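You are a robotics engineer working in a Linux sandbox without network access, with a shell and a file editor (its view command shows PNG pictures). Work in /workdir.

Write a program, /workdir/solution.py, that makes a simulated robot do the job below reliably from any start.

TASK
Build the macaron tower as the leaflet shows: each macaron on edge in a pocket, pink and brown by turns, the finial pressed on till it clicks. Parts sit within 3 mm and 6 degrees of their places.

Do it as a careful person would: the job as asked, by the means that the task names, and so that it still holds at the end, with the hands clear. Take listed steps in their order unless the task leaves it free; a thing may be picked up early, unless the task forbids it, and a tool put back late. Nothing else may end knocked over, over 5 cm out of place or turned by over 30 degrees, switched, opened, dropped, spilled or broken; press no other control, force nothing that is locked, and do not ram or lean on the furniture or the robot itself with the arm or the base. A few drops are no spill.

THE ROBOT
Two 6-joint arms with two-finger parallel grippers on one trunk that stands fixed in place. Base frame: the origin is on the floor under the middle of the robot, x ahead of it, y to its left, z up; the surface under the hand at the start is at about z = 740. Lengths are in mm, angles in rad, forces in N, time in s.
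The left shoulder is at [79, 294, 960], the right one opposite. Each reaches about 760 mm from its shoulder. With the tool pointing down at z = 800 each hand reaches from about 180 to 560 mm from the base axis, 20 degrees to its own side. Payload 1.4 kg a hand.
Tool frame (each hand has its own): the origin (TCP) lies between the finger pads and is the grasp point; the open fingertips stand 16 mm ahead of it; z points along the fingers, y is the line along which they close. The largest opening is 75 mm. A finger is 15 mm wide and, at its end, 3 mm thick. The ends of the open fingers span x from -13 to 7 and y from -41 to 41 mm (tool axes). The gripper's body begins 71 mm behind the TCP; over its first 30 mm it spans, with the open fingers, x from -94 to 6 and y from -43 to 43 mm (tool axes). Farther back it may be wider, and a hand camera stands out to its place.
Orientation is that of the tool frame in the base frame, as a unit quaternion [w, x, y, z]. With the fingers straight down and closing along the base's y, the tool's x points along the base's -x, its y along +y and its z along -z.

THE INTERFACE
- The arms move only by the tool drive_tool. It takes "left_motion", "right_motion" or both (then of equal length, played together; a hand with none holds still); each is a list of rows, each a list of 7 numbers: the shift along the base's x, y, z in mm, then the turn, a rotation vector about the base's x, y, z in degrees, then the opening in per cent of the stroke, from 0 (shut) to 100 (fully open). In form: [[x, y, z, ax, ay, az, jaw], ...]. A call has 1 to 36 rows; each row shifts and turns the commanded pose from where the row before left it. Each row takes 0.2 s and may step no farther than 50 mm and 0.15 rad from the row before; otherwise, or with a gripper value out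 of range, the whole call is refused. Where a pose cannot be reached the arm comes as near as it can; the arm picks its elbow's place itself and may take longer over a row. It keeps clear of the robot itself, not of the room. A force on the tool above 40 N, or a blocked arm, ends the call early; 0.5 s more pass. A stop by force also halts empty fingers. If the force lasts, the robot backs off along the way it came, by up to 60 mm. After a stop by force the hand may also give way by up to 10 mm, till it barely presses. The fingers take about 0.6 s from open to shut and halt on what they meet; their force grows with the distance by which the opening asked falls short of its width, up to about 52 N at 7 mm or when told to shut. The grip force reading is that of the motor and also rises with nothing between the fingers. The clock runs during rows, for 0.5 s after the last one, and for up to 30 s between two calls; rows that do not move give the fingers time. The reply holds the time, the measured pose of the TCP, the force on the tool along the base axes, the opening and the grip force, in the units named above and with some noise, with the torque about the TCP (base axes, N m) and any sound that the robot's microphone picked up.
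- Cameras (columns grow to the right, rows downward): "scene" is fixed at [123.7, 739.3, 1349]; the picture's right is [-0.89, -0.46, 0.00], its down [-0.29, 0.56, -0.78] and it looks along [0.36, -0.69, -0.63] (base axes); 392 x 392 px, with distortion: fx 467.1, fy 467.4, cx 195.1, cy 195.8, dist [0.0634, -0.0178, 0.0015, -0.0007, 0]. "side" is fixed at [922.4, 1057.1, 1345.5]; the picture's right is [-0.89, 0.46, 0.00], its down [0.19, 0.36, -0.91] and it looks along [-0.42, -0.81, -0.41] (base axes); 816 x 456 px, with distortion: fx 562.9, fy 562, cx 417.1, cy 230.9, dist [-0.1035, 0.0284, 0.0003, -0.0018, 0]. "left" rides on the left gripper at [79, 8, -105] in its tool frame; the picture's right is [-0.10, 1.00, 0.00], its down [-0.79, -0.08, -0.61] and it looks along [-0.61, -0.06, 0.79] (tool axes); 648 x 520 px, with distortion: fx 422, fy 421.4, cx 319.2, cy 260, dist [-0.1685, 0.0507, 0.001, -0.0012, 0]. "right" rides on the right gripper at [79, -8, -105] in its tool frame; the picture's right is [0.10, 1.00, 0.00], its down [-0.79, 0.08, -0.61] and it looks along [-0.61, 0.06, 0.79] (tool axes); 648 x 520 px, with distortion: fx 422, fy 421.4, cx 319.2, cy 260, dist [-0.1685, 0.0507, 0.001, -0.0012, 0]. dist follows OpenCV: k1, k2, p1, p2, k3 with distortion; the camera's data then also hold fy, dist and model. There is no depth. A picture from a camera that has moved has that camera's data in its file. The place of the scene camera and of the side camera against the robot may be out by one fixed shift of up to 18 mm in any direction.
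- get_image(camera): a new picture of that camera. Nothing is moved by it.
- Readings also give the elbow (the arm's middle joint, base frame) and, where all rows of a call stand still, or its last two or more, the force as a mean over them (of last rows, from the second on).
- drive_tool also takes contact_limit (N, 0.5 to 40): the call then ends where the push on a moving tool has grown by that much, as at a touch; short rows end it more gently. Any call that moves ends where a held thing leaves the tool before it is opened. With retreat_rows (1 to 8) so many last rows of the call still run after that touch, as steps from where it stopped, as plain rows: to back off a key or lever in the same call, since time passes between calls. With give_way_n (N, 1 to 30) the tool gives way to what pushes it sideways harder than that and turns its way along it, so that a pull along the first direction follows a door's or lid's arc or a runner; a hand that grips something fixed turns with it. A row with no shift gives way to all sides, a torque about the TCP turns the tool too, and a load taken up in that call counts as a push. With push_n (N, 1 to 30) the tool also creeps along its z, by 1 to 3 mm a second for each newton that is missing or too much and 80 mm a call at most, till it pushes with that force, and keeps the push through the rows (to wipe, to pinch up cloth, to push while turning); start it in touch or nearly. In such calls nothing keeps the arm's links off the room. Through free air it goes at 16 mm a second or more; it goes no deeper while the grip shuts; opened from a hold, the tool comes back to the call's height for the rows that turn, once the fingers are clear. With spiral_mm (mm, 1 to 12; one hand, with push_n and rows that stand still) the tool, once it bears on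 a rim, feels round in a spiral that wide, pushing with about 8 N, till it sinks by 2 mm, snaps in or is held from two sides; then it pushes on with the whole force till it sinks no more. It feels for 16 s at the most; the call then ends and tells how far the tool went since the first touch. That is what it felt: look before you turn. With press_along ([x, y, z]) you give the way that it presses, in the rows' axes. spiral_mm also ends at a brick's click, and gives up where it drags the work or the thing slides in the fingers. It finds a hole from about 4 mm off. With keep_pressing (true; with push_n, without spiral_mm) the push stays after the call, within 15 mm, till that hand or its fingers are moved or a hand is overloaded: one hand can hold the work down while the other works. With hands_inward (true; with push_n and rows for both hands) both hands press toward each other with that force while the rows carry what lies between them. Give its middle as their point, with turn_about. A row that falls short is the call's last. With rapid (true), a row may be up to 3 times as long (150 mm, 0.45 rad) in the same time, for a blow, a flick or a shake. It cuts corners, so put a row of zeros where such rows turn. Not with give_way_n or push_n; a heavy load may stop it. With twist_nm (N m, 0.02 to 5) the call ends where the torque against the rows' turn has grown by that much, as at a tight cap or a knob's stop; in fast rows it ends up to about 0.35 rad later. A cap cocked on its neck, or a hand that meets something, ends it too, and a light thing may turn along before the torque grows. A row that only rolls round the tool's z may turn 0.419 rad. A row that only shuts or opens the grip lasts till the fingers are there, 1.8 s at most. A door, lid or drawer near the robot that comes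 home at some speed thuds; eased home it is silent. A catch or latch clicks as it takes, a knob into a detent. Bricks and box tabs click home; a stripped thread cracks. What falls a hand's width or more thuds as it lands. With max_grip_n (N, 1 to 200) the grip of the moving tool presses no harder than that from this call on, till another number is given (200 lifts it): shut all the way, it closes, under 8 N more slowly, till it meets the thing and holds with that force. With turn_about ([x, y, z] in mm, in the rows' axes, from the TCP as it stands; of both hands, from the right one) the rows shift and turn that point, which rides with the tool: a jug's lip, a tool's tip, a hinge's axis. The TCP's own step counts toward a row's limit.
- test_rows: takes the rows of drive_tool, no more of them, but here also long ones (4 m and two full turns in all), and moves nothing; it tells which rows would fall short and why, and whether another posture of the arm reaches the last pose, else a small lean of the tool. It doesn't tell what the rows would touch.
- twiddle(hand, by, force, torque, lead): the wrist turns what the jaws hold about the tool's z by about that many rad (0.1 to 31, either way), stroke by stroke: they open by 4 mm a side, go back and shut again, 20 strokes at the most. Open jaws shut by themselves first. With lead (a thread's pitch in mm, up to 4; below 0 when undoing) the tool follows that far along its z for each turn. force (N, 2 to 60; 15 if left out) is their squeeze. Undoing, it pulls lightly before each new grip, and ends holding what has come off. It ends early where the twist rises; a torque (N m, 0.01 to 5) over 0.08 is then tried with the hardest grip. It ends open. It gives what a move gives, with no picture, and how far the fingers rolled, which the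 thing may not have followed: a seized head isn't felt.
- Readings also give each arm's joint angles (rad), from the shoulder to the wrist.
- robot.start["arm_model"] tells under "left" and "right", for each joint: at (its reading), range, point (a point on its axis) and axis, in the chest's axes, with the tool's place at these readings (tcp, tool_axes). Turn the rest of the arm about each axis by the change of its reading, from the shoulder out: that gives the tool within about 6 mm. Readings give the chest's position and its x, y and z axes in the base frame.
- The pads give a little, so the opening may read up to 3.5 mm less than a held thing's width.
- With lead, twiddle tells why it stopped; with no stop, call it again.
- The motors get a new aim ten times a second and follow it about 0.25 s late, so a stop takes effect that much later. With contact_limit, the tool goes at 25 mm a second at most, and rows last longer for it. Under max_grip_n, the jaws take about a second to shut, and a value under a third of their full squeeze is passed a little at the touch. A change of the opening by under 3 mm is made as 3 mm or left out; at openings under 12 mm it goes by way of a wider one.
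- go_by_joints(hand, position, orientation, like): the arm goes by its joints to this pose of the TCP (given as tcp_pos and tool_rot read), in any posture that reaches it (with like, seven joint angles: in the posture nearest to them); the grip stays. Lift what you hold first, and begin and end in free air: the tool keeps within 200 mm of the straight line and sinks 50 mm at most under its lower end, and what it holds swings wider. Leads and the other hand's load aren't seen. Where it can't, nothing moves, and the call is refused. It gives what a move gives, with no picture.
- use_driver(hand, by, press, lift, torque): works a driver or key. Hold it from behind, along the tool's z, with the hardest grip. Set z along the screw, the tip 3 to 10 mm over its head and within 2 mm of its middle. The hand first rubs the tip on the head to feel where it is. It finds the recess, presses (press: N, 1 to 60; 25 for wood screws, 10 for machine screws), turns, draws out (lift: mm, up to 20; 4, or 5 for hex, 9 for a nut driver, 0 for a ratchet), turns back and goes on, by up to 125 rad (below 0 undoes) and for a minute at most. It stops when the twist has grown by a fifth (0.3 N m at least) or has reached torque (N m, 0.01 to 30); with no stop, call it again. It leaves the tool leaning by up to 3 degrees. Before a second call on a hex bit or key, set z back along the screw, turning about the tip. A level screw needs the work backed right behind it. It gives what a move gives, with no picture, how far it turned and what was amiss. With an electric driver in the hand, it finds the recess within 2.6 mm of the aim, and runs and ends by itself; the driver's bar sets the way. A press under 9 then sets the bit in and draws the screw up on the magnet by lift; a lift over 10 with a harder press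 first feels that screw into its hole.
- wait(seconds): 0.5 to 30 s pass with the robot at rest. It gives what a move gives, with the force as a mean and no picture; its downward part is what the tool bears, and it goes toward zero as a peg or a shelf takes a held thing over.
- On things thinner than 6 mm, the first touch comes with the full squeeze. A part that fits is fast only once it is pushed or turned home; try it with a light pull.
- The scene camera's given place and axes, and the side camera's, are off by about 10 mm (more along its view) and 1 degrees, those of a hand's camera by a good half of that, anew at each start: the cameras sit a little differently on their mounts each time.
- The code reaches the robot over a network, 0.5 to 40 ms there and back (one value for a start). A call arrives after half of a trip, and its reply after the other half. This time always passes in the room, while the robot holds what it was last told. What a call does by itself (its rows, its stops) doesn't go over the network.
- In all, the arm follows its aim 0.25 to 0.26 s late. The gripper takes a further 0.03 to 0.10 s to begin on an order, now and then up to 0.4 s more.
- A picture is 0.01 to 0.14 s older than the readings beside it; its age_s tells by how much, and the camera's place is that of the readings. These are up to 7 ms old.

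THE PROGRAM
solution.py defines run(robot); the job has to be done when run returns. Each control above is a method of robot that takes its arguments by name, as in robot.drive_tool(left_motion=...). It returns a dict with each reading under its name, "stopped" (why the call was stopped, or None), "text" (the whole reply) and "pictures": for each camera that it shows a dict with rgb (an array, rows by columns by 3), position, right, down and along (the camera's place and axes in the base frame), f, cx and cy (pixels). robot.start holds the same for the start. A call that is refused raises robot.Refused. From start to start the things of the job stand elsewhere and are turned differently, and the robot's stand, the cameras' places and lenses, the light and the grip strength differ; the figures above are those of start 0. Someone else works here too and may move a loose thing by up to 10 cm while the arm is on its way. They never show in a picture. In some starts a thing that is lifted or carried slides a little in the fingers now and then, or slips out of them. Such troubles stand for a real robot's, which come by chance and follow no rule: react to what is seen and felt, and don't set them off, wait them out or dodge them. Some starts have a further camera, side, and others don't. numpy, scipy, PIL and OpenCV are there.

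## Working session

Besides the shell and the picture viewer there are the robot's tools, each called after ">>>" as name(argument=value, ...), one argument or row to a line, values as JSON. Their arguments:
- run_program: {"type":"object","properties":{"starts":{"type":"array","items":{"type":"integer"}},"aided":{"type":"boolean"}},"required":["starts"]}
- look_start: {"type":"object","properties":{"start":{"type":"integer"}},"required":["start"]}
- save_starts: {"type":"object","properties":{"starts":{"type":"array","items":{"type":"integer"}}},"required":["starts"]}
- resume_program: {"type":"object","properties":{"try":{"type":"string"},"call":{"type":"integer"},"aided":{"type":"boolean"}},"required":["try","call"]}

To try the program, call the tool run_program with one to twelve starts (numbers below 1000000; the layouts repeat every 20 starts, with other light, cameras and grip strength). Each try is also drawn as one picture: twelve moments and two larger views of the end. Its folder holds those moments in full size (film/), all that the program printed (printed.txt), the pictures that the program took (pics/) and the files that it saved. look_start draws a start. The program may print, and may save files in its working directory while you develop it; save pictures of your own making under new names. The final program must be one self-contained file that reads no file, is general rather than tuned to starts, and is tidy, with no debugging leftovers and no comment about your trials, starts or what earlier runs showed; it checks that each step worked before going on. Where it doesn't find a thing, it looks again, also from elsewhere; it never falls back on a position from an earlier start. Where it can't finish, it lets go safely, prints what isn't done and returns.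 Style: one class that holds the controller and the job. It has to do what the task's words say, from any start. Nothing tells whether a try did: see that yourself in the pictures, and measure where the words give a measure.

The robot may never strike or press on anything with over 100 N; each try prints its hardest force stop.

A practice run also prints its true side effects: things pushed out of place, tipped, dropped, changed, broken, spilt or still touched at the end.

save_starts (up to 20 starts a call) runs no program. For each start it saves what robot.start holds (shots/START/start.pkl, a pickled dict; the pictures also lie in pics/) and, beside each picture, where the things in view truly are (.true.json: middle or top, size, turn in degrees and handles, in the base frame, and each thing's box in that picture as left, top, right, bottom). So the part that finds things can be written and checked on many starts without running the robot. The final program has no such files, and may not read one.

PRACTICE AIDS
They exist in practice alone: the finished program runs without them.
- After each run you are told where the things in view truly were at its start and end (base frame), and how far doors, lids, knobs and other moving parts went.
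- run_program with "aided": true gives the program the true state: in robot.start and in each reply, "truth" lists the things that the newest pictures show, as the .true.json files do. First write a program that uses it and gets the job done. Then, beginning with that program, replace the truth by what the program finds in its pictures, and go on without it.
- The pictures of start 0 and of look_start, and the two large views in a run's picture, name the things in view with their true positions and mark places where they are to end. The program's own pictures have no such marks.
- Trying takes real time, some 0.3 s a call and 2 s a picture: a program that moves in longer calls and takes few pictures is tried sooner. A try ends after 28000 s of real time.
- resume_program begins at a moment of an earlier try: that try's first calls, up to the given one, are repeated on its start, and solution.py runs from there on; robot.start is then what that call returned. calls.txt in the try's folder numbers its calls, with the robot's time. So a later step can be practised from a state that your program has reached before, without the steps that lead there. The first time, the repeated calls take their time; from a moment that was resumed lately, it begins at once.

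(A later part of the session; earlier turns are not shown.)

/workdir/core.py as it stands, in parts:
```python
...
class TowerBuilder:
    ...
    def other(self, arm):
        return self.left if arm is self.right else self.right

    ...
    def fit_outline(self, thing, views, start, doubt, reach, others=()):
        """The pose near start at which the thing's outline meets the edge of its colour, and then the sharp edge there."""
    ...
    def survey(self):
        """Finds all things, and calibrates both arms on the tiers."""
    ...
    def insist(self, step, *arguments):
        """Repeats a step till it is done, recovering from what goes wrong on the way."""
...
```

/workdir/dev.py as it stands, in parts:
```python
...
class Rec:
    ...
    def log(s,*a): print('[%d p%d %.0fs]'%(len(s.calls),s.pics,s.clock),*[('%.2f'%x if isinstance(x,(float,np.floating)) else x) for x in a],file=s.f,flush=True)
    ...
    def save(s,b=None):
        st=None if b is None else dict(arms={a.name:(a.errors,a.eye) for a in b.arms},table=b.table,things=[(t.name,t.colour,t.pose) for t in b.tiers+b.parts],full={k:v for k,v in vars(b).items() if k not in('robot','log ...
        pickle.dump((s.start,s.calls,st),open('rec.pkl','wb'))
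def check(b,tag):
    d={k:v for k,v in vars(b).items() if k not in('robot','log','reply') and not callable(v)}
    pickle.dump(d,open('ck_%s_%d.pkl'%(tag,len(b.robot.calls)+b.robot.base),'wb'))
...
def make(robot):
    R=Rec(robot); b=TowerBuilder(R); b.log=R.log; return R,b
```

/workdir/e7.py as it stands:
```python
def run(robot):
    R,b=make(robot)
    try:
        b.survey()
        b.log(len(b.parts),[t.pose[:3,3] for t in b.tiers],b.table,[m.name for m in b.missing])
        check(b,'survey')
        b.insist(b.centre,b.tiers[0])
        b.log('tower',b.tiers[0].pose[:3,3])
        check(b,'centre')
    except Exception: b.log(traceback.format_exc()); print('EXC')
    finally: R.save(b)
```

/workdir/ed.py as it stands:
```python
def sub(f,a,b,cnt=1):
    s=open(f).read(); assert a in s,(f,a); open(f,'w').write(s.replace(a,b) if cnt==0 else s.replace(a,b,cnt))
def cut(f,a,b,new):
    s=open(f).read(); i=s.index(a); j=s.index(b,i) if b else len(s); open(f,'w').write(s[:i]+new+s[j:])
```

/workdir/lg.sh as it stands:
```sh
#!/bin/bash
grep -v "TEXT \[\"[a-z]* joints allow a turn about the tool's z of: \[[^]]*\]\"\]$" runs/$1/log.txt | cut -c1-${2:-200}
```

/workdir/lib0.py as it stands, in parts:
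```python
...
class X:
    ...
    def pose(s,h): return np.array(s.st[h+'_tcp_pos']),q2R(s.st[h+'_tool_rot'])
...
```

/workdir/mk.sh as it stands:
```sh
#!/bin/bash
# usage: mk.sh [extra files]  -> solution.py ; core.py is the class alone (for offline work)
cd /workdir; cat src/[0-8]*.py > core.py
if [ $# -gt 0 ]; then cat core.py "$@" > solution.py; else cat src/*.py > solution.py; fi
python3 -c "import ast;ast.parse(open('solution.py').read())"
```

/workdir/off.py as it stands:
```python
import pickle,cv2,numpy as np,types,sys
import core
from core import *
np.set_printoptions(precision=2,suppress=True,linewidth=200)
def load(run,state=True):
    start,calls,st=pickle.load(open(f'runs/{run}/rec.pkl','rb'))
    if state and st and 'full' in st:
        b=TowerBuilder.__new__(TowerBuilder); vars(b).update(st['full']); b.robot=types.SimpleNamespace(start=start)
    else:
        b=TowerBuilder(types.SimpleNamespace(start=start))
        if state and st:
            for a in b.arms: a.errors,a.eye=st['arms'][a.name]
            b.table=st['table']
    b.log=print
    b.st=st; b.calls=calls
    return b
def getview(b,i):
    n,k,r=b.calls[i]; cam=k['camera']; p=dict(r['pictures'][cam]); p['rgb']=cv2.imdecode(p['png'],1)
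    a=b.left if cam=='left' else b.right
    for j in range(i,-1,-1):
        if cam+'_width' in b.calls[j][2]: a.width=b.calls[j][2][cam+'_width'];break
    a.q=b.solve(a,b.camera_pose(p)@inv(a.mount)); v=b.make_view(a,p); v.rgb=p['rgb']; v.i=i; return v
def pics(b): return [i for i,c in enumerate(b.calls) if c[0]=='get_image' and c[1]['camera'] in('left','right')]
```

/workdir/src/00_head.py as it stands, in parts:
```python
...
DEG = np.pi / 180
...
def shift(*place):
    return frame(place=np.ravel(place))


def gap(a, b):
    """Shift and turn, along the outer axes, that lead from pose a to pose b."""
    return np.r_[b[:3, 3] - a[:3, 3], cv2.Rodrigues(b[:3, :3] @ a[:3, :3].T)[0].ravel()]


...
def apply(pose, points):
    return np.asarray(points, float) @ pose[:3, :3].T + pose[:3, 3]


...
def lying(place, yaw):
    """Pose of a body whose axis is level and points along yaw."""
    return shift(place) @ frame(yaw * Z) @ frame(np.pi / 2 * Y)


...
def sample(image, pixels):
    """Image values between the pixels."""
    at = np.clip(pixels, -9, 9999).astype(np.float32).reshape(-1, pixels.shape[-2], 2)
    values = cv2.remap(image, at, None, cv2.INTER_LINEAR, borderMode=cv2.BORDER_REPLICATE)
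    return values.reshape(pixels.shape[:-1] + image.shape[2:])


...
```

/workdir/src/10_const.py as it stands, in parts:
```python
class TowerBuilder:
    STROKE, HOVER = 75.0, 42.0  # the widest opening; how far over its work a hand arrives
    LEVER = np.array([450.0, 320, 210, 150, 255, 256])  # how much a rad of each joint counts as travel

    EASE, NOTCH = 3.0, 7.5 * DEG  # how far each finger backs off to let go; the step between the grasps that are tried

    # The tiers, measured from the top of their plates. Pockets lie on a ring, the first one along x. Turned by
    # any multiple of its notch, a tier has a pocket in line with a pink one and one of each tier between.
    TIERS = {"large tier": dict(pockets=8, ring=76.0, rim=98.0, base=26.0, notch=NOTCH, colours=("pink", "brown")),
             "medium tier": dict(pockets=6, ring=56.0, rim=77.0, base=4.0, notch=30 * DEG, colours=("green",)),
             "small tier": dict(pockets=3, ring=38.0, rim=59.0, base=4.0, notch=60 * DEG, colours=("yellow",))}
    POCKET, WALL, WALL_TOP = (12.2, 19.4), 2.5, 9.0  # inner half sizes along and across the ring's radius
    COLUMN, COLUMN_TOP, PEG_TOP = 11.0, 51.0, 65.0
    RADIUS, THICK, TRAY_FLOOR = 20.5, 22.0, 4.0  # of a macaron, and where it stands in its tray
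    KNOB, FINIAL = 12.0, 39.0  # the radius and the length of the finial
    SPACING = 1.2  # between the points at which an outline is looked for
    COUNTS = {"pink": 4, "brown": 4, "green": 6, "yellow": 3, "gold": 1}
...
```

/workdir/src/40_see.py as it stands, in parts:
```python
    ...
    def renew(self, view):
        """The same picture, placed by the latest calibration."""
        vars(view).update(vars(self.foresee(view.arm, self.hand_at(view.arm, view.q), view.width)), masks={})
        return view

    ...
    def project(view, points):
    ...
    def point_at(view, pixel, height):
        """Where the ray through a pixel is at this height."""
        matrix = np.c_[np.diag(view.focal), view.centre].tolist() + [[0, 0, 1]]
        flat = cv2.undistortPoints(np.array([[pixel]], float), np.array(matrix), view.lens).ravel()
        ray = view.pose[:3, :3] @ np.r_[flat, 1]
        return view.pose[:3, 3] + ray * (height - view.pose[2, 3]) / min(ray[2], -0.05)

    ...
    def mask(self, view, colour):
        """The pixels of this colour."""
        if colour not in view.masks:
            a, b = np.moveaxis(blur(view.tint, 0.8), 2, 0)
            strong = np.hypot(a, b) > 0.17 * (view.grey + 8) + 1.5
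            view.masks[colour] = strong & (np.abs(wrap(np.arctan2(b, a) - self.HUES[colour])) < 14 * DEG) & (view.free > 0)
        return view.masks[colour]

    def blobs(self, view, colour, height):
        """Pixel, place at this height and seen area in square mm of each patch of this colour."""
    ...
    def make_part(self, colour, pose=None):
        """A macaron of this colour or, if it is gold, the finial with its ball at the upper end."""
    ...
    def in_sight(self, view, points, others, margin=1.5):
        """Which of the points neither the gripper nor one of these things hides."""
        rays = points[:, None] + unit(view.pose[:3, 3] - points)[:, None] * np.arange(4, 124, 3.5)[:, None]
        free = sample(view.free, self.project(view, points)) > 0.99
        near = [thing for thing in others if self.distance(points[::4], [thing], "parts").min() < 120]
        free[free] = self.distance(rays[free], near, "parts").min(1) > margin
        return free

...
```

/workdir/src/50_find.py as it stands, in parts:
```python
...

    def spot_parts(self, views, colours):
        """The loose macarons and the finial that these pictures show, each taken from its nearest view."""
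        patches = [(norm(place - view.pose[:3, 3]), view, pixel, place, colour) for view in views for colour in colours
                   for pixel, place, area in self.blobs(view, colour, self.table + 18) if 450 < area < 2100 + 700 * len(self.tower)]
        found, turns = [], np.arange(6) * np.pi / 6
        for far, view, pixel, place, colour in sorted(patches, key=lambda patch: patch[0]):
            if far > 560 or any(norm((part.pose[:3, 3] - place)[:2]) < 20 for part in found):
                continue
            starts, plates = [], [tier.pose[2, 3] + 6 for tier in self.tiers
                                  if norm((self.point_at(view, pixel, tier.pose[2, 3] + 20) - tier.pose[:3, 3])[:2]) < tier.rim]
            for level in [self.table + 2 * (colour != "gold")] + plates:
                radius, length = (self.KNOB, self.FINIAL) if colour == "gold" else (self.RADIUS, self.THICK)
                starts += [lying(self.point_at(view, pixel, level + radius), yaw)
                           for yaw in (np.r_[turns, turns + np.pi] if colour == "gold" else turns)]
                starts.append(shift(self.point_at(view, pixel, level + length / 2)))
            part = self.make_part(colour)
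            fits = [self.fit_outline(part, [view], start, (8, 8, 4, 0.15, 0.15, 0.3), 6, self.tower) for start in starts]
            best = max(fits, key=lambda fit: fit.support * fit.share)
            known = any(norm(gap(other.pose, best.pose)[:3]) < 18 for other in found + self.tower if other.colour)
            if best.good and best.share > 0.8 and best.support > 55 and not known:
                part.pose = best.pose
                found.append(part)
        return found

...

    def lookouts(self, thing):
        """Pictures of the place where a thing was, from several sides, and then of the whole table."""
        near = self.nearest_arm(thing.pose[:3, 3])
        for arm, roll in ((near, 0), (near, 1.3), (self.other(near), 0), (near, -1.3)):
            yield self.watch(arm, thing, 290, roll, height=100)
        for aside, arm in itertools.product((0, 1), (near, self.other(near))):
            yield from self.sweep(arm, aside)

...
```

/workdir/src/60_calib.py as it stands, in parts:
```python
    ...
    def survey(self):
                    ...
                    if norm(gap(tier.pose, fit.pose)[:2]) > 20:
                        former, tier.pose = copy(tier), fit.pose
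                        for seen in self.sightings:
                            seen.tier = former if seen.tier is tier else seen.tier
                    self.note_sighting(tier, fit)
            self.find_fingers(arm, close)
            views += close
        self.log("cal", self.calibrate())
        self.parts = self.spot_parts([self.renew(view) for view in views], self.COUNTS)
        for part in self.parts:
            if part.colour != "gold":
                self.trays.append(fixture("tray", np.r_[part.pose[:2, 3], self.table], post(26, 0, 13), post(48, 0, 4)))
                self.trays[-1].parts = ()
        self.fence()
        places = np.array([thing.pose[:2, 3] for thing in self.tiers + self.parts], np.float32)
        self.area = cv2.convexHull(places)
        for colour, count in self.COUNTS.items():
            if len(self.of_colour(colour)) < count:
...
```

View /workdir/v/a.jpg

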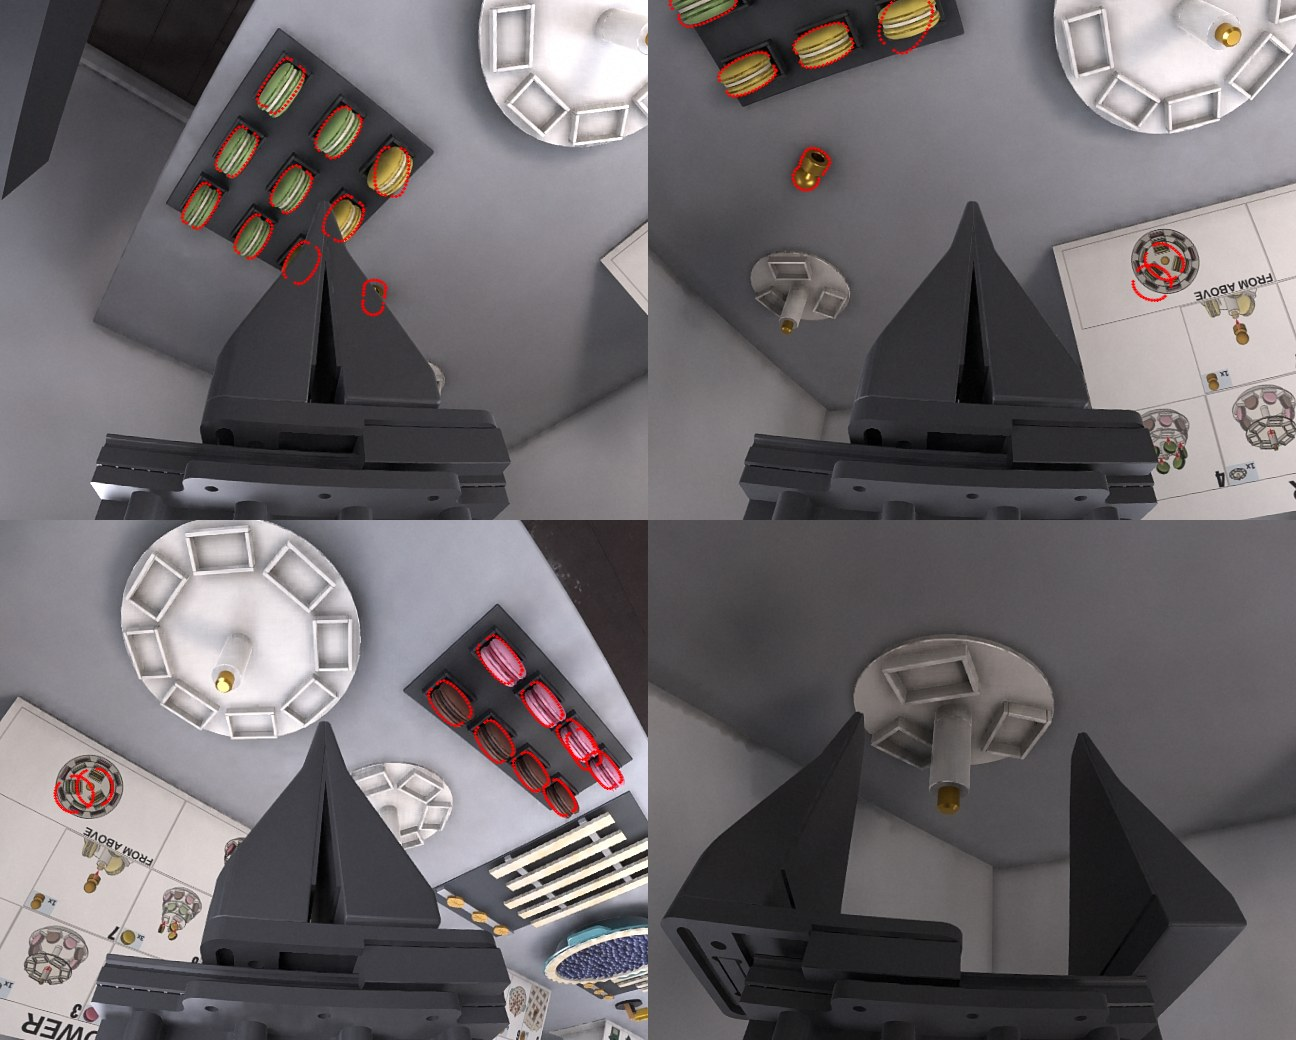

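```bash
cd /workdir && python3 - <<'E'
from ed import *
f='src/50_find.py'
cut(f,"    def spot_parts","    def lookouts",'''    def fit_patch(self, colour, view, pixel):
        """The best fit of a part to a patch of its colour, standing or lying, on the table or on a tier."""
        finial, starts = colour == "gold", []
        radius, length = (self.KNOB, self.FINIAL) if finial else (self.RADIUS, self.THICK)
        plates = [tier.pose[2, 3] + 6 for tier in self.tiers
                  if norm((self.point_at(view, pixel, tier.pose[2, 3] + 20) - tier.pose[:3, 3])[:2]) < tier.rim]
        for level in [self.table + (0 if finial else 2)] + plates:
            starts += [lying(self.point_at(view, pixel, level + radius), k * np.pi / 6) for k in range(12 if finial else 6)]
            starts.append(shift(self.point_at(view, pixel, level + length / 2)))
        part = self.make_part(colour)
        fits = [self.fit_outline(part, [view], start, (8, 8, 3, 0.1, 0.1, 0.3), 6, self.tower) for start in starts]
        best = max(fits, key=lambda fit: fit.support * fit.share)
        part.pose, part.merit = best.pose, best.good * best.support * best.share ** 2
        return part

    def filled(self, part, view):
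        """How much of the part has its colour in a picture; None if the picture doesn't show its place."""
        points = apply(part.pose, np.mgrid[-7:8:3.5, -7:8:3.5, -9:10:6].reshape(3, -1).T)
        others = [other for other in self.tiers + self.tower if other is not part]
        if norm(points[0] - view.pose[:3, 3]) > 560 or not self.in_sight(view, points[::9], others, 6).all():
            return None
        return sample(self.mask(view, part.colour) * np.float32(1), self.project(view, points)).mean()

    def spot_parts(self, views):
        """The loose macarons and the finial that these pictures agree on, the surest first."""
        patches = [(norm(place - view.pose[:3, 3]), view, pixel, place, colour) for view in views for colour in self.COUNTS
                   for pixel, place, area in self.blobs(view, colour, self.table + 18) if 400 < area < 2100 + 100 * len(self.tower)]
        tried, found = [], []
        for far, view, pixel, place, colour in sorted(patches, key=lambda patch: patch[0]):
            merits = [part.merit for part in tried if part.colour == colour and norm((part.pose[:3, 3] - place)[:2]) < 25]
            if far < 560 and len(merits) < 3 and max(merits, default=0) < 80:
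                tried.append(self.fit_patch(colour, view, pixel))
                self.log("patch", colour, int(far), tried[-1].pose[:3, 3], tried[-1].pose[:3, 2], tried[-1].merit, self.filled(tried[-1], view)) if len(views) == 1 or hasattr(self, "verbose") else 0
                tried[-1].merit *= (self.filled(tried[-1], view) or 0) > 0.45
        for part in sorted(tried, key=lambda part: -part.merit):
            shares = [share for share in (self.filled(part, view) for view in views) if share is not None]
            taken = any(norm(gap(other.pose, part.pose)[:3]) < 28 for other in found + self.tower if other.colour)
            if part.merit > 40 and not taken and np.median(shares) > 0.35:
                found.append(part)
        return found

    def restock(self, view):
        """Replaces what is known of the loose parts by what a picture shows of them."""
        found = [part for part in self.spot_parts([view]) if cv2.pointPolygonTest(self.area, part.pose[:2, 3], True) > -150]
        for part in [part for part in self.parts if part not in self.tower]:
            share = self.filled(part, view)
            if share is not None and share < 0.05 or any(norm(gap(part.pose, new.pose)[:3]) < 24 for new in found):
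                self.parts.remove(part)
        self.parts += found

''')
f='src/60_calib.py'
sub(f,"""        self.parts = self.spot_parts([self.renew(view) for view in views], self.COUNTS)
""","""        found = self.spot_parts([self.renew(view) for view in views])
        for colour, count in self.COUNTS.items():
            self.parts += [part for part in found if part.colour == colour][:count]
""")
f='src/10_const.py'
sub(f,"notch=NOTCH,","notch=360 * DEG,")
E
./mk.sh dev.py e7.py; cat > t21.py <<'E'
from off import *
import time
for run in sys.argv[1:]:
    b=load(run); b.tower=[]; b.missing=[]
    if 'start13' in run: b.verbose=1
    for t,(n,c,p) in zip(b.tiers,b.st['things']): t.pose=p
    V=[getview(b,i) for i in pics(b)[:22]]
    t=time.time();F=b.spot_parts(V);print(run,round(time.time()-t),[len([p for p in F if p.colour==c]) for c in b.COUNTS])
    for c in b.COUNTS: print('  ',c,*['%d/%.2f/%d'%(p.merit,np.median([s for s in (b.filled(p,v) for v in V) if s is not None]),p.pose[2,3]) for p in F if p.colour==c])
E
python3 t21.py 016_start13 016_start6 015_start18 | cut -c1-150
```

```text
patch brown 220 [367.98 156.01 755.86] [0.03 0.01 1.  ] 0.0 None
patch brown 248 [366.31 197.72 766.25] [1.   0.06 0.  ] 60.344337 None
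patch brown 268 [372.24 132.27 767.01] [ 1.    0.06 -0.02] 63.94471 0.9828125
patch yellow 287 [ 534.5  -162.28  753.88] [ 0.05 -0.07  1.  ] 0.0 0.93118167
patch gold 287 [ 533.81 -170.97  752.54] [ 0.36  0.93 -0.02] 0.0 0.6544922
patch brown 287 [377.59  65.06 765.99] [1.   0.08 0.  ] 91.0 0.8317383
patch pink 326 [320.92  60.94 764.15] [ 1.    0.06 -0.03] 58.0 None
patch yellow 332 [ 406.01 -300.25  767.76] [-1.    0.06  0.02] 63.62862 None
patch gold 332 [ 416.58 -314.25  754.06] [ 0.74 -0.68  0.03] 43.856422 0.9080566
patch yellow 333 [ 405.19 -298.13  765.09] [ 1.   -0.06 -0.02] 67.0 None
patch gold 333 [ 408.14 -299.    753.14] [0.03 0.99 0.16] 28.50171 None
patch pink 334 [306.12 259.9  764.17] [1.   0.08 0.03] 101.0 1.0
patch pink 337 [320.55  62.04 766.69] [0.99 0.11 0.03] 61.645523 None
patch brown 338 [362.23 264.29 763.89] [-1.   -0.07  0.01] 66.0 None
patch yellow 338 [ 548.22 -124.51  762.21] [ 0.39  0.92 -0.02] 0.0 0.6708203
patch gold 338 [ 564.38 -127.59  754.08] [ 0.54 -0.82 -0.2 ] 0.0 0.7792969
patch green 339 [ 292.55 -292.15  765.64] [ 1.   -0.07  0.  ] 93.0 0.84524417
patch brown 340 [367.04 197.98 763.46] [ 1.    0.08 -0.01] 106.0 0.93996096
patch brown 347 [361.58 263.97 763.67] [ 1.    0.08 -0.01] 97.0 0.9541406
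patch yellow 349 [ 401.43 -364.16  764.8 ] [ 1.   -0.06 -0.01] 105.0 0.85499024
patch gold 349 [ 402.71 -363.94  757.43] [0.02 1.   0.03] 0.0 0.88836914
patch pink 353 [311.34 194.04 764.49] [1.   0.08 0.02] 95.0 1.0
patch green 356 [ 350.48 -299.04  765.21] [ 1.   -0.07 -0.01] 95.0 0.8861523
patch green 367 [ 289.68 -358.76  767.26] [-1.    0.06  0.01] 100.0 0.88029295
patch pink 369 [316.51 127.18 766.2 ] [ 1.    0.06 -0.01] 97.0 1.0
patch yellow 374 [ 406.01 -302.29  766.41] [ 1.   -0.08 -0.  ] 97.0 0.98982424
patch gold 374 [ 409.13 -307.47  752.98] [-0.08 -0.99 -0.09] 0.0 0.99557614
patch green 376 [ 343.06 -427.69  762.79] [ 0.9   0.44 -0.06] 0.0 None
patch yellow 376 [ 397.62 -430.21  764.27] [ 1.   -0.06 -0.02] 105.0 0.86359376
patch gold 376 [ 401.63 -435.32  753.77] [ 1.   -0.06 -0.02] 0.0 0.9955859
patch yellow 380 [754.59   9.98 763.7 ] [ 0.02  1.   -0.07] 20.91942 None
patch gold 380 [761.15  -5.48 751.74] [ 0.37 -0.93 -0.09] 27.845844 None
patch green 380 [ 345.95 -364.77  765.72] [ 1.   -0.07 -0.01] 92.0 0.8650586
patch green 381 [ 286.25 -424.81  766.19] [ 1.   -0.07 -0.02] 106.0 0.8765918
patch brown 385 [372.88 131.75 764.05] [1.   0.07 0.  ] 95.0 0.94242185
patch pink 389 [322.41  60.57 764.71] [ 1.    0.08 -0.01] 63.0 None
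patch yellow 391 [485.42 -65.14 753.86] [0.12 0.07 0.99] 0.0 0.49395508
patch gold 391 [490.55 -66.77 761.52] [-0.02 -0.02  1.  ] 0.0 0.5673535
patch gold 392 [ 413.04 -362.95  753.39] [-0.37 -0.93  0.02] 0.0 None
patch gold 398 [ 500.3  -442.43  745.98] [ 0.56 -0.82 -0.08] 94.1192 1.0
patch yellow 398 [ 489.5  -427.89  760.78] [0.85 0.52 0.  ] 35.119343 0.9441992
patch green 404 [ 342.52 -428.34  765.52] [ 1.   -0.07 -0.01] 105.0 0.92604494
patch yellow 413 [400.53 355.14 765.27] [0.06 0.99 0.12] 0.0 0.48999023
patch gold 413 [414.18 358.58 753.26] [ 0.99 -0.08  0.12] 0.0 0.72282225
patch gold 417 [586.17 377.29 753.9 ] [-0.64  0.76  0.04] 0.0 0.9460449
patch yellow 417 [576.86 372.24 762.93] [-0.87  0.47 -0.12] 0.0 0.91375
patch gold 421 [ 416.06 -369.57  751.96] [ 0.88  0.45 -0.17] 38.19938 1.0
patch yellow 423 [406.07 403.85 763.99] [ 0.99 -0.14 -0.04] 0.0 0.67694336
patch gold 423 [412.63 407.14 755.81] [ 0.97 -0.2   0.13] 0.0 0.68140626
patch yellow 428 [814.84  77.07 753.75] [0.03 0.06 1.  ] 0.0 0.7024902
patch gold 428 [819.91  71.46 753.31] [ 0.61  0.79 -0.04] 39.580708 0.33561525
patch gold 433 [ 405.6  -437.46  752.82] [ 0.48 -0.87 -0.11] 38.393112 1.0
patch yellow 438 [406.59 451.82 763.89] [ 1.    0.03 -0.02] 0.0 0.6482129
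patch gold 438 [410.21 455.13 755.48] [1.   0.   0.04] 0.0 0.6756055
patch gold 448 [587.7  452.07 754.03] [-0.82  0.55  0.13] 0.0 0.9538184
patch yellow 448 [576.49 450.19 752.54] [ 0.09 -0.    1.  ] 0.0 0.584541
patch yellow 459 [414.67 512.2  755.24] [0.08 0.03 1.  ] 0.0 0.6427539
patch gold 459 [412.46 509.49 755.88] [ 0.67 -0.74  0.05] 0.0 0.63798827
patch yellow 467 [497.84 -53.79 763.67] [0.85 0.53 0.03] 0.0 0.65824217
patch gold 467 [496.97 -48.08 752.24] [ 0.8  -0.6   0.02] 0.0 0.6876562
patch yellow 483 [411.16 556.02 764.95] [-0.74  0.62  0.26] 0.0 0.49984375
patch gold 483 [413.85 558.26 753.37] [ 0.91 -0.41 -0.01] 0.0 0.6416895
patch gold 485 [587.68 381.7  753.94] [-0.81  0.59 -0.03] 0.0 0.9295996
patch yellow 485 [566.54 373.9  761.67] [0.89 0.42 0.16] 0.0 0.5228418
patch yellow 487 [ 493.74 -438.95  753.95] [ 0.12 -0.08  0.99] 0.0 0.9620996
patch yellow 488 [584.28 520.3  763.69] [ 0.9  -0.43  0.01] 0.0 0.8946094
patch gold 489 [590.12 526.62 753.8 ] [-0.46 -0.89 -0.02] 0.0 0.94757813
patch yellow 503 [ 715.67 -131.48  764.84] [-0.84  0.54  0.09] 58.727615 0.3516504
patch gold 503 [ 723.51 -130.2   754.96] [-0.24 -0.96 -0.11] 37.355556 0.30489257
patch yellow 514 [ 745.21 -146.68  765.45] [-0.96  0.28  0.05] 55.899025 0.31451172
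patch gold 514 [ 775.12 -156.35  750.74] [0.9  0.44 0.  ] 40.607803 0.34851563
patch yellow 531 [ 500.21 -436.66  753.78] [-0.06  0.04  1.  ] 0.0 0.89708984
patch yellow 536 [318.45 609.98 764.57] [ 0.98  0.17 -0.1 ] 0.0 0.79561526
patch gold 536 [316.56 616.17 753.76] [ 0.81  0.58 -0.04] 36.34496 0.9399902
patch yellow 536 [ 713.28 -136.63  769.54] [1.   0.02 0.01] 78.246994 0.36246094
patch gold 536 [ 724.76 -137.68  756.61] [-0.31 -0.95 -0.09] 39.304817 0.2714453
patch gold 536 [578.31 380.9  753.51] [ 0.24 -0.97  0.04] 0.0 0.75899416
patch yellow 536 [573.55 378.3  763.94] [0.52 0.86 0.03] 0.0 0.7932617
patch yellow 553 [752.91  38.75 763.46] [-0.65  0.76  0.04] 0.0 0.6158496
patch gold 553 [766.46  31.4  752.86] [-0.65  0.76  0.04] 0.0 None
patch yellow 553 [569.03 447.5  762.71] [-0.85  0.52 -0.02] 0.0 0.65717775
patch gold 553 [582.7  454.95 753.98] [-0.09 -1.   -0.02] 0.0 0.879082
016_start13 17 [3, 4, 6, 3, 1]
   pink 101/1.00/764 97/1.00/766 95/1.00/764
   brown 106/0.94/763 97/0.95/763 95/0.94/764 91/0.90/765
   green 106/0.92/766 105/0.87/765 100/0.87/767 95/0.89/765 93/0.86/765 92/0.94/765
   yellow 105/0.96/764 105/1.00/764 97/0.99/766
   gold 94/0.89/745
016_start6 12 [4, 4, 6, 3, 1]
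   pink 105/1.00/767 92/1.00/766 90/1.00/766 82/1.00/766
   brown 103/0.93/764 92/0.96/765 84/0.97/764 81/0.97/764
   green 113/0.88/767 106/0.96/763 103/0.84/765 100/0.87/765 98/0.86/762 91/0.90/764
   yellow 102/1.00/766 97/0.97/765 95/1.00/763
   gold 102/1.00/747
015_start18 13 [4, 4, 6, 3, 1]
   pink 108/1.00/765 102/1.00/765 100/1.00/765 100/1.00/765
   brown 106/0.95/766 98/0.94/767 93/0.97/762 80/0.97/763
   green 101/0.92/765 99/0.90/766 97/0.83/767 97/0.82/766 95/0.86/767 94/0.95/764
   yellow 99/0.96/765 95/1.00/764 93/0.99/764
   gold 106/0.97/746
```

```bash
cd /workdir && python3 - <<'E'
from ed import *
f='src/50_find.py'
cut(f,"        points = apply(part.pose, np.mgrid[-7","    def spot_parts",'''        points = apply(part.pose, np.mgrid[-7:8:7, -7:8:7, -9:10:6].reshape(3, -1).T)
        seen = self.in_sight(view, points, [other for other in self.tiers + self.tower if other is not part], 3)
        if seen.mean() < 0.5 or norm(points[0] - view.pose[:3, 3]) > 560:
            return None
        return sample(self.mask(view, part.colour) * np.float32(1), self.project(view, points[seen])).mean()

''')
sub(f,"len(merits) < 3","len(merits) < 4")
sub(f,"part.merit > 40","part.merit > 50")
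sub(f,' if len(views) == 1 or hasattr(self, "verbose") else 0',' if len(views) == 1 and tried[-1].merit else 0')
E
cat > e7.py <<'E'
def run(robot):
    R,b=make(robot)
    try:
        b.survey()
        b.log(len(b.parts),[t.pose[:3,3] for t in b.tiers],b.table,[m.name for m in b.missing])
        check(b,'survey')
        b.insist(b.centre,b.tiers[0])
        b.log('tower',b.tiers[0].pose[:3,3])
        b.insist(b.fill,b.tiers[0])
        check(b,'large')
    except Exception: b.log(traceback.format_exc()); print('EXC')
    finally: R.save(b)
E
./mk.sh dev.py e7.py; sed -i 's/if .start13. in run: b.verbose=1//' t21.py; python3 t21.py 016_start13 014_start11 | grep start
```

```text
016_start13 17 [4, 4, 6, 3, 1]
014_start11 19 [4, 4, 6, 3, 1]
```

>>> run_program(
  starts=[14,12,8,13],
)

```text
start 14: the program ran to its end; ended at 625 s after 323 calls; force stops 0; side effects: mac large5 is still touched; picture: runs/017_start14/film.png
truly, at the start (base frame, mm): large tier middle [362.0, -7.0, 785.0], turned 84.0 degrees; pink macaron middle [234.0, 190.0, 765.0], turned -84.0 degrees; brown macaron middle [289.0, 196.0, 765.0], turned -84.0 degrees; pink macaron middle [227.0, 255.0, 765.0], turned -84.0 degrees; brown macaron middle [282.0, 261.0, 765.0], turned -84.0 degrees; pink macaron middle [220.0, 321.0, 765.0], turned -84.0 degrees; brown macaron middle [275.0, 327.0, 765.0], turned -84.0 degrees; pink macaron middle [212.0, 387.0, 765.0], turned -84.0 degrees; brown macaron middle [268.0, 393.0, 765.0], turned -84.0 degrees; medium tier middle [437.0, 223.0, 774.0], turned 96.0 degrees; green macaron middle [279.0, -306.0, 765.0], turned -92.0 degrees; green macaron middle [282.0, -241.0, 765.0], turned -92.0 degrees; green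 macaron middle [284.0, -175.0, 765.0], turned -92.0 degrees; green macaron middle [223.0, -304.0, 765.0], turned -92.0 degrees; green macaron middle [226.0, -239.0, 765.0], turned -92.0 degrees; green macaron middle [228.0, -173.0, 765.0], turned -92.0 degrees
truly, at the end (base frame, mm): large tier middle [347.0, -2.0, 785.0], turned 82.0 degrees; pink macaron middle [356.0, 73.0, 787.0], turned 173.0 degrees; brown macaron middle [407.0, 42.0, 787.0], turned 127.0 degrees; pink macaron middle [422.0, -13.0, 787.0], turned -98.0 degrees; brown macaron middle [283.0, 262.0, 765.0], turned -84.0 degrees; pink macaron middle [271.0, 8.0, 787.0], turned -98.0 degrees; brown macaron middle [395.0, -57.0, 828.0], turned 37.0 degrees; pink macaron middle [337.0, -77.0, 787.0], turned 172.0 degrees; brown macaron middle [300.0, 59.0, 787.0], turned 37.0 degrees; medium tier middle [437.0, 223.0, 774.0], turned 96.0 degrees; green macaron middle [279.0, -306.0, 765.0], turned -92.0 degrees; green macaron middle [282.0, -241.0, 765.0], turned -92.0 degrees; green macaron middle [284.0, -175.0, 765.0], turned -92.0 degrees; green macaron middle [223.0, -304.0, 765.0], turned -92.0 degrees; green macaron middle [226.0, -239.0, 765.0], turned -92.0 degrees; green macaron middle [228.0, -173.0, 765.0], turned -92.0 degrees
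EXC

start 12: the program ran to its end; ended at 176 s after 71 calls; force stops 0; side effects: none; picture: runs/017_start12/film.png
truly, at the start (base frame, mm): large tier middle [394.0, 86.0, 785.0], turned -172.0 degrees; pink macaron middle [211.0, 279.0, 765.0], turned -85.0 degrees; brown macaron middle [267.0, 284.0, 765.0], turned -85.0 degrees; pink macaron middle [206.0, 345.0, 765.0], turned -85.0 degrees; brown macaron middle [261.0, 350.0, 765.0], turned -85.0 degrees; pink macaron middle [200.0, 411.0, 765.0], turned -85.0 degrees; brown macaron middle [256.0, 416.0, 765.0], turned -85.0 degrees; pink macaron middle [194.0, 477.0, 765.0], turned -85.0 degrees; brown macaron middle [250.0, 481.0, 765.0], turned -85.0 degrees; medium tier middle [432.0, 385.0, 774.0], turned -33.0 degrees; green macaron middle [270.0, -223.0, 765.0], turned -92.0 degrees; green macaron middle [273.0, -157.0, 765.0], turned -92.0 degrees; green macaron middle [276.0, -91.0, 765.0], turned -92.0 degrees; green macaron middle [214.0, -221.0, 765.0], turned -92.0 degrees; green macaron middle [217.0, -155.0, 765.0], turned -92.0 degrees; green macaron middle [220.0, -89.0, 765.0], turned -92.0 degrees
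truly, at the end (base frame, mm): large tier middle [341.0, 80.0, 785.0], turned -169.0 degrees; pink macaron middle [211.0, 279.0, 765.0], turned -85.0 degrees; brown macaron middle [267.0, 284.0, 765.0], turned -85.0 degrees; pink macaron middle [206.0, 345.0, 765.0], turned -85.0 degrees; brown macaron middle [261.0, 350.0, 765.0], turned -85.0 degrees; pink macaron middle [200.0, 411.0, 765.0], turned -85.0 degrees; brown macaron middle [256.0, 416.0, 765.0], turned -85.0 degrees; pink macaron middle [194.0, 477.0, 765.0], turned -85.0 degrees; brown macaron middle [250.0, 481.0, 765.0], turned -85.0 degrees; medium tier middle [432.0, 385.0, 774.0], turned -33.0 degrees; green macaron middle [270.0, -223.0, 765.0], turned -92.0 degrees; green macaron middle [273.0, -157.0, 765.0], turned -92.0 degrees; green macaron middle [276.0, -91.0, 765.0], turned -92.0 degrees; green macaron middle [214.0, -221.0, 765.0], turned -92.0 degrees; green macaron middle [217.0, -155.0, 765.0], turned -92.0 degrees; green macaron middle [220.0, -89.0, 765.0], turned -92.0 degrees
EXC

start 8: the program ran to its end; ended at 157 s after 70 calls; force stops 0; side effects: none; picture: runs/017_start8/film.png
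truly, at the start (base frame, mm): large tier middle [475.0, 110.0, 785.0], turned -90.0 degrees; pink macaron middle [291.0, 265.0, 765.0], turned -92.0 degrees; brown macaron middle [347.0, 264.0, 765.0], turned -92.0 degrees; pink macaron middle [293.0, 331.0, 765.0], turned -92.0 degrees; brown macaron middle [349.0, 330.0, 765.0], turned -92.0 degrees; pink macaron middle [294.0, 397.0, 765.0], turned -92.0 degrees; brown macaron middle [350.0, 396.0, 765.0], turned -92.0 degrees; pink macaron middle [296.0, 463.0, 765.0], turned -92.0 degrees; brown macaron middle [352.0, 462.0, 765.0], turned -92.0 degrees; medium tier middle [552.0, 339.0, 774.0], turned -112.0 degrees; green macaron middle [383.0, -207.0, 765.0], turned -90.0 degrees; green macaron middle [383.0, -141.0, 765.0], turned -90.0 degrees; green macaron middle [384.0, -75.0, 765.0], turned -90.0 degrees; green macaron middle [327.0, -207.0, 765.0], turned -90.0 degrees; green macaron middle [327.0, -141.0, 765.0], turned -90.0 degrees; green macaron middle [328.0, -75.0, 765.0], turned -90.0 degrees
truly, at the end (base frame, mm): large tier middle [423.0, 109.0, 785.0], turned -96.0 degrees; pink macaron middle [291.0, 265.0, 765.0], turned -92.0 degrees; brown macaron middle [347.0, 264.0, 765.0], turned -92.0 degrees; pink macaron middle [293.0, 331.0, 765.0], turned -92.0 degrees; brown macaron middle [349.0, 330.0, 765.0], turned -92.0 degrees; pink macaron middle [294.0, 397.0, 765.0], turned -92.0 degrees; brown macaron middle [350.0, 396.0, 765.0], turned -92.0 degrees; pink macaron middle [296.0, 463.0, 765.0], turned -92.0 degrees; brown macaron middle [352.0, 462.0, 765.0], turned -92.0 degrees; medium tier middle [552.0, 339.0, 774.0], turned -112.0 degrees; green macaron middle [383.0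, -207.0, 765.0], turned -90.0 degrees; green macaron middle [383.0, -141.0, 765.0], turned -90.0 degrees; green macaron middle [384.0, -75.0, 765.0], turned -90.0 degrees; green macaron middle [327.0, -207.0, 765.0], turned -90.0 degrees; green macaron middle [327.0, -141.0, 765.0], turned -90.0 degrees; green macaron middle [328.0, -75.0, 765.0], turned -90.0 degrees
EXC

start 13: the program ran to its end; ended at 569 s after 319 calls; force stops 0; side effects: mac large6 is still touched; picture: runs/017_start13/film.png
truly, at the start (base frame, mm): large tier middle [462.0, -101.0, 785.0], turned -89.0 degrees; pink macaron middle [319.0, 66.0, 765.0], turned -85.0 degrees; brown macaron middle [375.0, 71.0, 765.0], turned -85.0 degrees; pink macaron middle [313.0, 131.0, 765.0], turned -85.0 degrees; brown macaron middle [369.0, 137.0, 765.0], turned -85.0 degrees; pink macaron middle [307.0, 197.0, 765.0], turned -85.0 degrees; brown macaron middle [362.0, 202.0, 765.0], turned -85.0 degrees; pink macaron middle [300.0, 263.0, 765.0], turned -85.0 degrees; brown macaron middle [356.0, 268.0, 765.0], turned -85.0 degrees; medium tier middle [523.0, 158.0, 774.0], turned 161.0 degrees; green macaron middle [347.0, -423.0, 765.0], turned -93.0 degrees; green macaron middle [350.0, -357.0, 765.0], turned -93.0 degrees; green macaron middle [353.0, -291.0, 765.0], turned -93.0 degrees; green macaron middle [291.0, -420.0, 765.0], turned -93.0 degrees; green macaron middle [294.0, -354.0, 765.0], turned -93.0 degrees; green macaron middle [297.0, -288.0, 765.0], turned -93.0 degrees
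truly, at the end (base frame, mm): large tier middle [406.0, -46.0, 785.0], turned -85.0 degrees; pink macaron middle [358.0, -105.0, 787.0], turned -40.0 degrees; brown macaron middle [482.0, -40.0, 787.0], turned -85.0 degrees; pink macaron middle [455.0, 12.0, 787.0], turned -41.0 degrees; brown macaron middle [399.0, 29.0, 787.0], turned 5.0 degrees; pink macaron middle [348.0, 3.0, 787.0], turned -130.0 degrees; brown macaron middle [412.0, -85.0, 787.0], turned 75.0 degrees; pink macaron middle [465.0, -95.0, 800.0], turned -130.0 degrees; brown macaron middle [414.0, -121.0, 787.0], turned -175.0 degrees; medium tier middle [523.0, 158.0, 774.0], turned 161.0 degrees; green macaron middle [347.0, -423.0, 765.0], turned -93.0 degrees; green macaron middle [350.0, -357.0, 765.0], turned -93.0 degrees; green macaron middle [353.0, -291.0, 765.0], turned -93.0 degrees; green macaron middle [291.0, -420.0, 765.0], turned -93.0 degrees; green macaron middle [294.0, -354.0, 765.0], turned -93.0 degrees; green macaron middle [297.0, -288.0, 765.0], turned -93.0 degrees
EXC
```

```bash
cd /workdir; for r in 12 8; do ./lg.sh 017_start$r 200 | grep -vE "^ |patch" | tail -n 16 | cut -c1-170; done; for r in 14 13; do echo; ./lg.sh 017_start$r 200 | grep -E "TROUBLE|TEXT|RESULT|WAY|Error" | cut -c1-190; done
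```

```text
[67 p24 156s] TROUBLE the right arm has no free way
[68 p24 160s] TEXT ['right hand out of reach, approached as far as the arm can: row 1 (row 1: joint 4 at its end (1 is at the shoulder); short by 3.0 mm and 0.0 rad)']
[68 p24 160s] WAY left pink macaron [210.54 280.01 765.25] 0.16 22.00 [ 0.48  0.14  2.69  0.42  1.66 -0.99] [0.7  0.81 1.4  0.93 1.54 0.9 ] False False
[68 p24 160s] TROUBLE the right arm has no free way
[69 p24 166s] TEXT ['right hand out of reach, approached as far as the arm can: row 2 (row 2: joint 4 at its end (1 is at the shoulder); short by 9.0 mm and 0.0 rad)']
[69 p24 166s] WAY left pink macaron [210.54 280.01 765.25] 0.16 22.00 [ 0.48  0.14  2.69  0.42  1.66 -0.99] [0.7  0.81 1.4  0.93 1.54 0.9 ] False False
[69 p24 166s] TROUBLE the right arm has no free way
[70 p24 170s] TEXT ['right hand out of reach, approached as far as the arm can: row 1 (row 1: joint 4 at its end (1 is at the shoulder); short by 3.0 mm and 0.0 rad)']
[70 p24 170s] WAY left pink macaron [210.54 280.01 765.25] 0.16 22.00 [ 0.48  0.14  2.69  0.42  1.66 -0.99] [0.7  0.81 1.4  0.93 1.54 0.9 ] False False
[70 p24 170s] TROUBLE the right arm has no free way
[71 p24 176s] TEXT ['right hand out of reach, approached as far as the arm can: row 2 (row 2: joint 4 at its end (1 is at the shoulder); short by 10.0 mm and 0.0 rad)']
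[71 p24 176s] WAY left pink macaron [210.54 280.01 765.25] 0.16 22.00 [ 0.48  0.14  2.69  0.42  1.66 -0.99] [0.7  0.81 1.4  0.93 1.54 0.9 ] False False
[71 p24 176s] TROUBLE the right arm has no free way
[71 p24 176s] Traceback (most recent call last):
RuntimeError: the right arm has no free way

[66 p24 142s] TROUBLE the right arm has no free way
[67 p24 146s] TEXT ['right hand out of reach, approached as far as the arm can: row 2 (row 2: joint 4 at its end (1 is at the shoulder); short by 6.0 mm and 0.0 rad)']
[67 p24 146s] WAY left pink macaron [303.74 461.9  765.01] 0.45 22.00 [-0.72  0.5   2.09  0.58  1.54  0.81] [ 0.67  0.9   1.27  0.96  1.68 -1.83] False False
[67 p24 146s] TROUBLE the right arm has no free way
[68 p24 150s] TEXT ['right hand out of reach, approached as far as the arm can: row 1 (row 1: joint 4 at its end (1 is at the shoulder); short by 3.0 mm and 0.0 rad)']
[68 p24 150s] WAY left pink macaron [303.74 461.9  765.01] 0.45 22.00 [-0.72  0.5   2.09  0.58  1.54  0.81] [ 0.67  0.9   1.27  0.96  1.68 -1.83] False False
[68 p24 150s] TROUBLE the right arm has no free way
[69 p24 154s] TEXT ['right hand out of reach, approached as far as the arm can: row 2 (row 2: joint 4 at its end (1 is at the shoulder); short by 6.0 mm and 0.0 rad)']
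[69 p24 154s] WAY left pink macaron [303.74 461.9  765.01] 0.45 22.00 [-0.72  0.5   2.09  0.58  1.54  0.81] [ 0.67  0.9   1.27  0.96  1.68 -1.83] False False
[69 p24 154s] TROUBLE the right arm has no free way
[70 p24 157s] TEXT ['right hand out of reach, approached as far as the arm can: row 2 (row 2: joint 4 at its end (1 is at the shoulder); short by 9.0 mm and 0.0 rad)']
[70 p24 157s] WAY left pink macaron [303.74 461.9  765.01] 0.45 22.00 [-0.72  0.5   2.09  0.58  1.54  0.81] [ 0.67  0.9   1.27  0.96  1.68 -1.83] False False
[70 p24 157s] TROUBLE the right arm has no free way
[70 p24 157s] Traceback (most recent call last):
RuntimeError: the right arm has no free way


[50 p22 107s] WAY right large tier [344.84  -6.59 767.97] 0.00 22.00 [0.81 0.82 1.33 0.91 1.58 0.03] [0.86 0.78 1.41 0.87 1.58 0.08] False False
[62 p24 147s] WAY right brown macaron [274.11 196.7  766.4 ] 2.87 22.00 [ 1.15  1.05  1.03  0.63  1.39 -0.5 ] [0.73 0.93 1.17 0.96 1.58 1.68] False False
[83 p28 180s] RESULT [-1.86 -1.46 -1.63] [-2.57  1.23]
[83 p28 180s] WAY right pink macaron [218.74 190.95 767.96] 1.91 22.00 [ 1.26  1.07  0.97  0.77  1.47 -0.37] [0.89 0.91 1.19 0.88 1.69 1.06] False False
[104 p32 215s] RESULT [-0.62  1.22 -0.1 ] [-0.27 -0.62]
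[105 p32 217s] WAY right pink macaron [212.06 258.88 766.71] 4.68 22.00 [ 1.28  1.1   0.96  0.49  1.37 -0.32] [ 0.73  0.87  1.28  0.82  1.49 -0.67] False False
[108 p33 226s] TEXT ["right hand out of reach, approached as far as the arm can: row 4 (row 4: the arm would meet the robot's body; short by 3.0 mm and 0.0 rad)"]
[125 p36 245s] RESULT [0.56 0.1  0.19] [-0.26 -0.12]
[126 p36 247s] WAY left brown macaron [255.27 396.65 765.12] 0.22 22.00 [-0.63  0.27  2.45  0.4   1.57  1.08] [ 0.95  0.44  2.05  0.61  1.56 -1.51] False False
[148 p40 286s] RESULT [0.28 0.67 1.08] [-0.41 -0.11]
[148 p40 286s] WAY left pink macaron [198.98 390.63 767.16] 6.70 41.00 [-0.48  0.16  2.59  0.37  1.56 -0.33] [ 1.03  1.01  1.01  1.06  1.55 -0.65] True False
[169 p44 321s] RESULT [-0.81  0.52 -0.18] [ 0.79 -0.29]
[169 p44 321s] WAY left pink macaron [205.45 324.65 767.59] 2.74 41.00 [-0.15  0.38  2.41  0.59  1.57 -0.  ] [0.82 0.81 1.5  1.   1.39 0.7 ] False False
[189 p48 350s] RESULT [0.63 0.6  1.09] [ 1.78 -0.17]
[189 p48 350s] WAY left brown macaron [261.79 330.43 765.1 ] 0.53 22.00 [-0.36  0.19  2.56  0.38  1.56  1.35] [ 0.94  0.96  1.12  1.    1.56 -1.52] False False
[199 p50 371s] TROUBLE the large tier isn't where it was
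[209 p51 394s] WAY left brown macaron [263.2  332.06 769.1 ] 0.16 22.00 [-0.37  0.17  2.56  0.38  1.56  1.35] [0.77 0.33 2.38 0.39 1.55 1.44] False False
[228 p54 428s] WAY left brown macaron [211.15  90.56 764.28] 0.45 22.00 [0.77 0.32 2.38 0.39 1.55 1.43] [ 0.94  0.97  1.12  1.01  1.56 -1.52] False False
[238 p56 448s] TROUBLE the large tier isn't where it was
[248 p57 473s] WAY right brown macaron [211.74  90.69 764.64] 0.07 22.00 [1.16 0.9  1.34 0.82 1.58 0.55] [ 1.02  0.49  1.96  0.62  1.58 -1.17] False False
[250 p58 476s] TROUBLE the brown macaron isn't where it was
[253 p59 487s] WAY left brown macaron [208.2   90.27 763.  ] 0.46 22.00 [0.78 0.33 2.38 0.4  1.55 1.43] [ 0.94  0.97  1.11  1.01  1.56 -1.52] False False
[263 p61 511s] TROUBLE the large tier isn't where it was
[273 p62 536s] WAY right brown macaron [210.21  92.87 764.3 ] 0.07 22.00 [1.16 0.9  1.33 0.83 1.58 0.56] [ 1.02  0.49  1.96  0.62  1.58 -1.17] False False
[282 p64 551s] TROUBLE the large tier isn't where it was
[291 p65 565s] WAY right brown macaron [208.86  99.   763.69] 0.07 22.00 [1.17 0.92 1.3  0.83 1.57 0.56] [ 1.02  0.49  1.96  0.62  1.58 -1.18] False False
[304 p68 584s] TROUBLE the large tier isn't where it was
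[314 p69 606s] WAY left brown macaron [208.93 100.45 765.2 ] 0.49 22.00 [0.75 0.31 2.39 0.41 1.56 1.42] [ 0.94  0.97  1.1   1.02  1.56 -1.52] False False
[323 p71 625s] TROUBLE the large tier isn't where it was
    raise RuntimeError(f"the {thing.name} isn't where it was")
RuntimeError: the large tier isn't where it was

[50 p22 111s] WAY right large tier [ 460.61 -106.99  767.45] 0.09 22.00 [ 0.55  0.86  1.27  0.99  1.57 -1.12] [ 0.71  0.52  1.89  0.73  1.57 -0.95] False False
[62 p24 155s] WAY right brown macaron [376.77  65.94 766.45] 0.84 22.00 [ 0.86  0.95  1.22  0.77  1.37 -0.72] [ 0.57  0.79  1.45  0.89  1.56 -0.93] False False
[82 p28 180s] RESULT [0.36 2.13 1.04] [-1.07 -0.29]
[82 p28 180s] WAY right brown macaron [373.67 131.7  764.52] 5.34 41.00 [0.97 1.14 0.86 0.89 1.78 0.8 ] [ 0.79  0.67  1.65  0.72  1.47 -0.72] False False
[102 p32 207s] RESULT [ 1.33 -0.99  0.5 ] [-0.37  0.07]
[102 p32 207s] WAY left brown macaron [361.72 263.61 763.93] 3.23 22.00 [ 0.24  0.51  2.1   0.61  1.58 -1.22] [ 1.23  1.14  0.98  0.86  2.07 -1.95] False False
[123 p36 243s] RESULT [-0.04  1.65  0.14] [ 3.44 -0.34]
[124 p36 245s] WAY left pink macaron [319.56  63.69 767.38] 2.03 22.00 [ 0.79  0.7   1.74  0.77  1.56 -0.66] [1.09 0.92 1.21 0.67 1.68 0.3 ] False False
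[144 p40 272s] RESULT [ 0.18 -0.21  1.  ] [-0.46 -0.65]
[145 p40 274s] WAY left pink macaron [316.15 127.09 766.8 ] 1.05 22.00 [ 0.68  0.56  1.99  0.66  1.57 -0.8 ] [0.78 0.95 1.12 0.84 1.56 0.  ] False False
[165 p44 300s] RESULT [ 0.85  2.49 -1.18] [-0.41  0.02]
[166 p44 302s] WAY left brown macaron [367.06 197.67 763.63] 0.67 22.00 [ 0.42  0.58  1.96  0.66  1.57 -1.04] [ 1.09  0.95  1.13  0.99  1.5  -0.47] False False
[187 p48 345s] TROUBLE the large tier isn't where it was
[188 p48 346s] TEXT ['left hand out of reach, approached as far as the arm can: row 1 (row 1: joint 4, 6 at its end (1 is at the shoulder); short by 4.0 mm and 0.0 rad)']
[191 p49 358s] WAY right pink macaron [311.79 193.72 764.44] 6.02 41.00 [ 1.22  1.22  0.76  1.08  1.7  -1.96] [0.34 1.   1.08 1.11 1.43 1.09] False False
[193 p50 365s] TROUBLE the pink macaron isn't where it was
[196 p51 377s] WAY left pink macaron [309.78 192.74 767.14] 0.11 22.00 [ 0.52  0.44  2.2   0.57  1.57 -0.95] [ 0.89  0.77  1.49  0.93  1.58 -1.36] False False
[216 p55 404s] RESULT [0.08 0.73 0.43] [-0.19 -0.43]
[217 p55 406s] WAY right pink macaron [304.86 258.49 767.07] 6.91 22.00 [ 1.1   1.17  0.88  0.48  1.23 -0.4 ] [ 0.49  0.87  1.27  0.86  1.52 -0.32] False False
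[231 p58 434s] TROUBLE the large tier isn't where it was
[240 p59 449s] WAY right pink macaron [300.4  257.44 768.8 ] 6.68 22.00 [ 1.11  1.16  0.9   0.48  1.22 -0.4 ] [ 0.48  0.88  1.27  0.86  1.51 -0.32] False False
[253 p62 467s] TROUBLE the large tier isn't where it was
[262 p63 483s] WAY right pink macaron [300.28 263.31 765.6 ] 7.56 22.00 [ 1.11  1.19  0.86  0.49  1.24 -0.39] [ 0.48  0.88  1.27  0.86  1.51 -0.32] False False
[275 p66 501s] TROUBLE the large tier isn't where it was
[284 p67 517s] WAY right pink macaron [302.46 264.34 771.35] 7.09 22.00 [ 1.12  1.18  0.85  0.5   1.25 -0.39] [ 0.48  0.88  1.27  0.86  1.51 -0.32] False False
[297 p70 535s] TROUBLE the large tier isn't where it was
[306 p71 551s] WAY right pink macaron [302.36 260.47 771.24] 6.83 22.00 [ 1.11  1.17  0.88  0.49  1.24 -0.4 ] [ 0.48  0.88  1.27  0.86  1.51 -0.32] False False
[319 p74 569s] TROUBLE the large tier isn't where it was
    raise RuntimeError(f"the {thing.name} isn't where it was")
RuntimeError: the large tier isn't where it was
```

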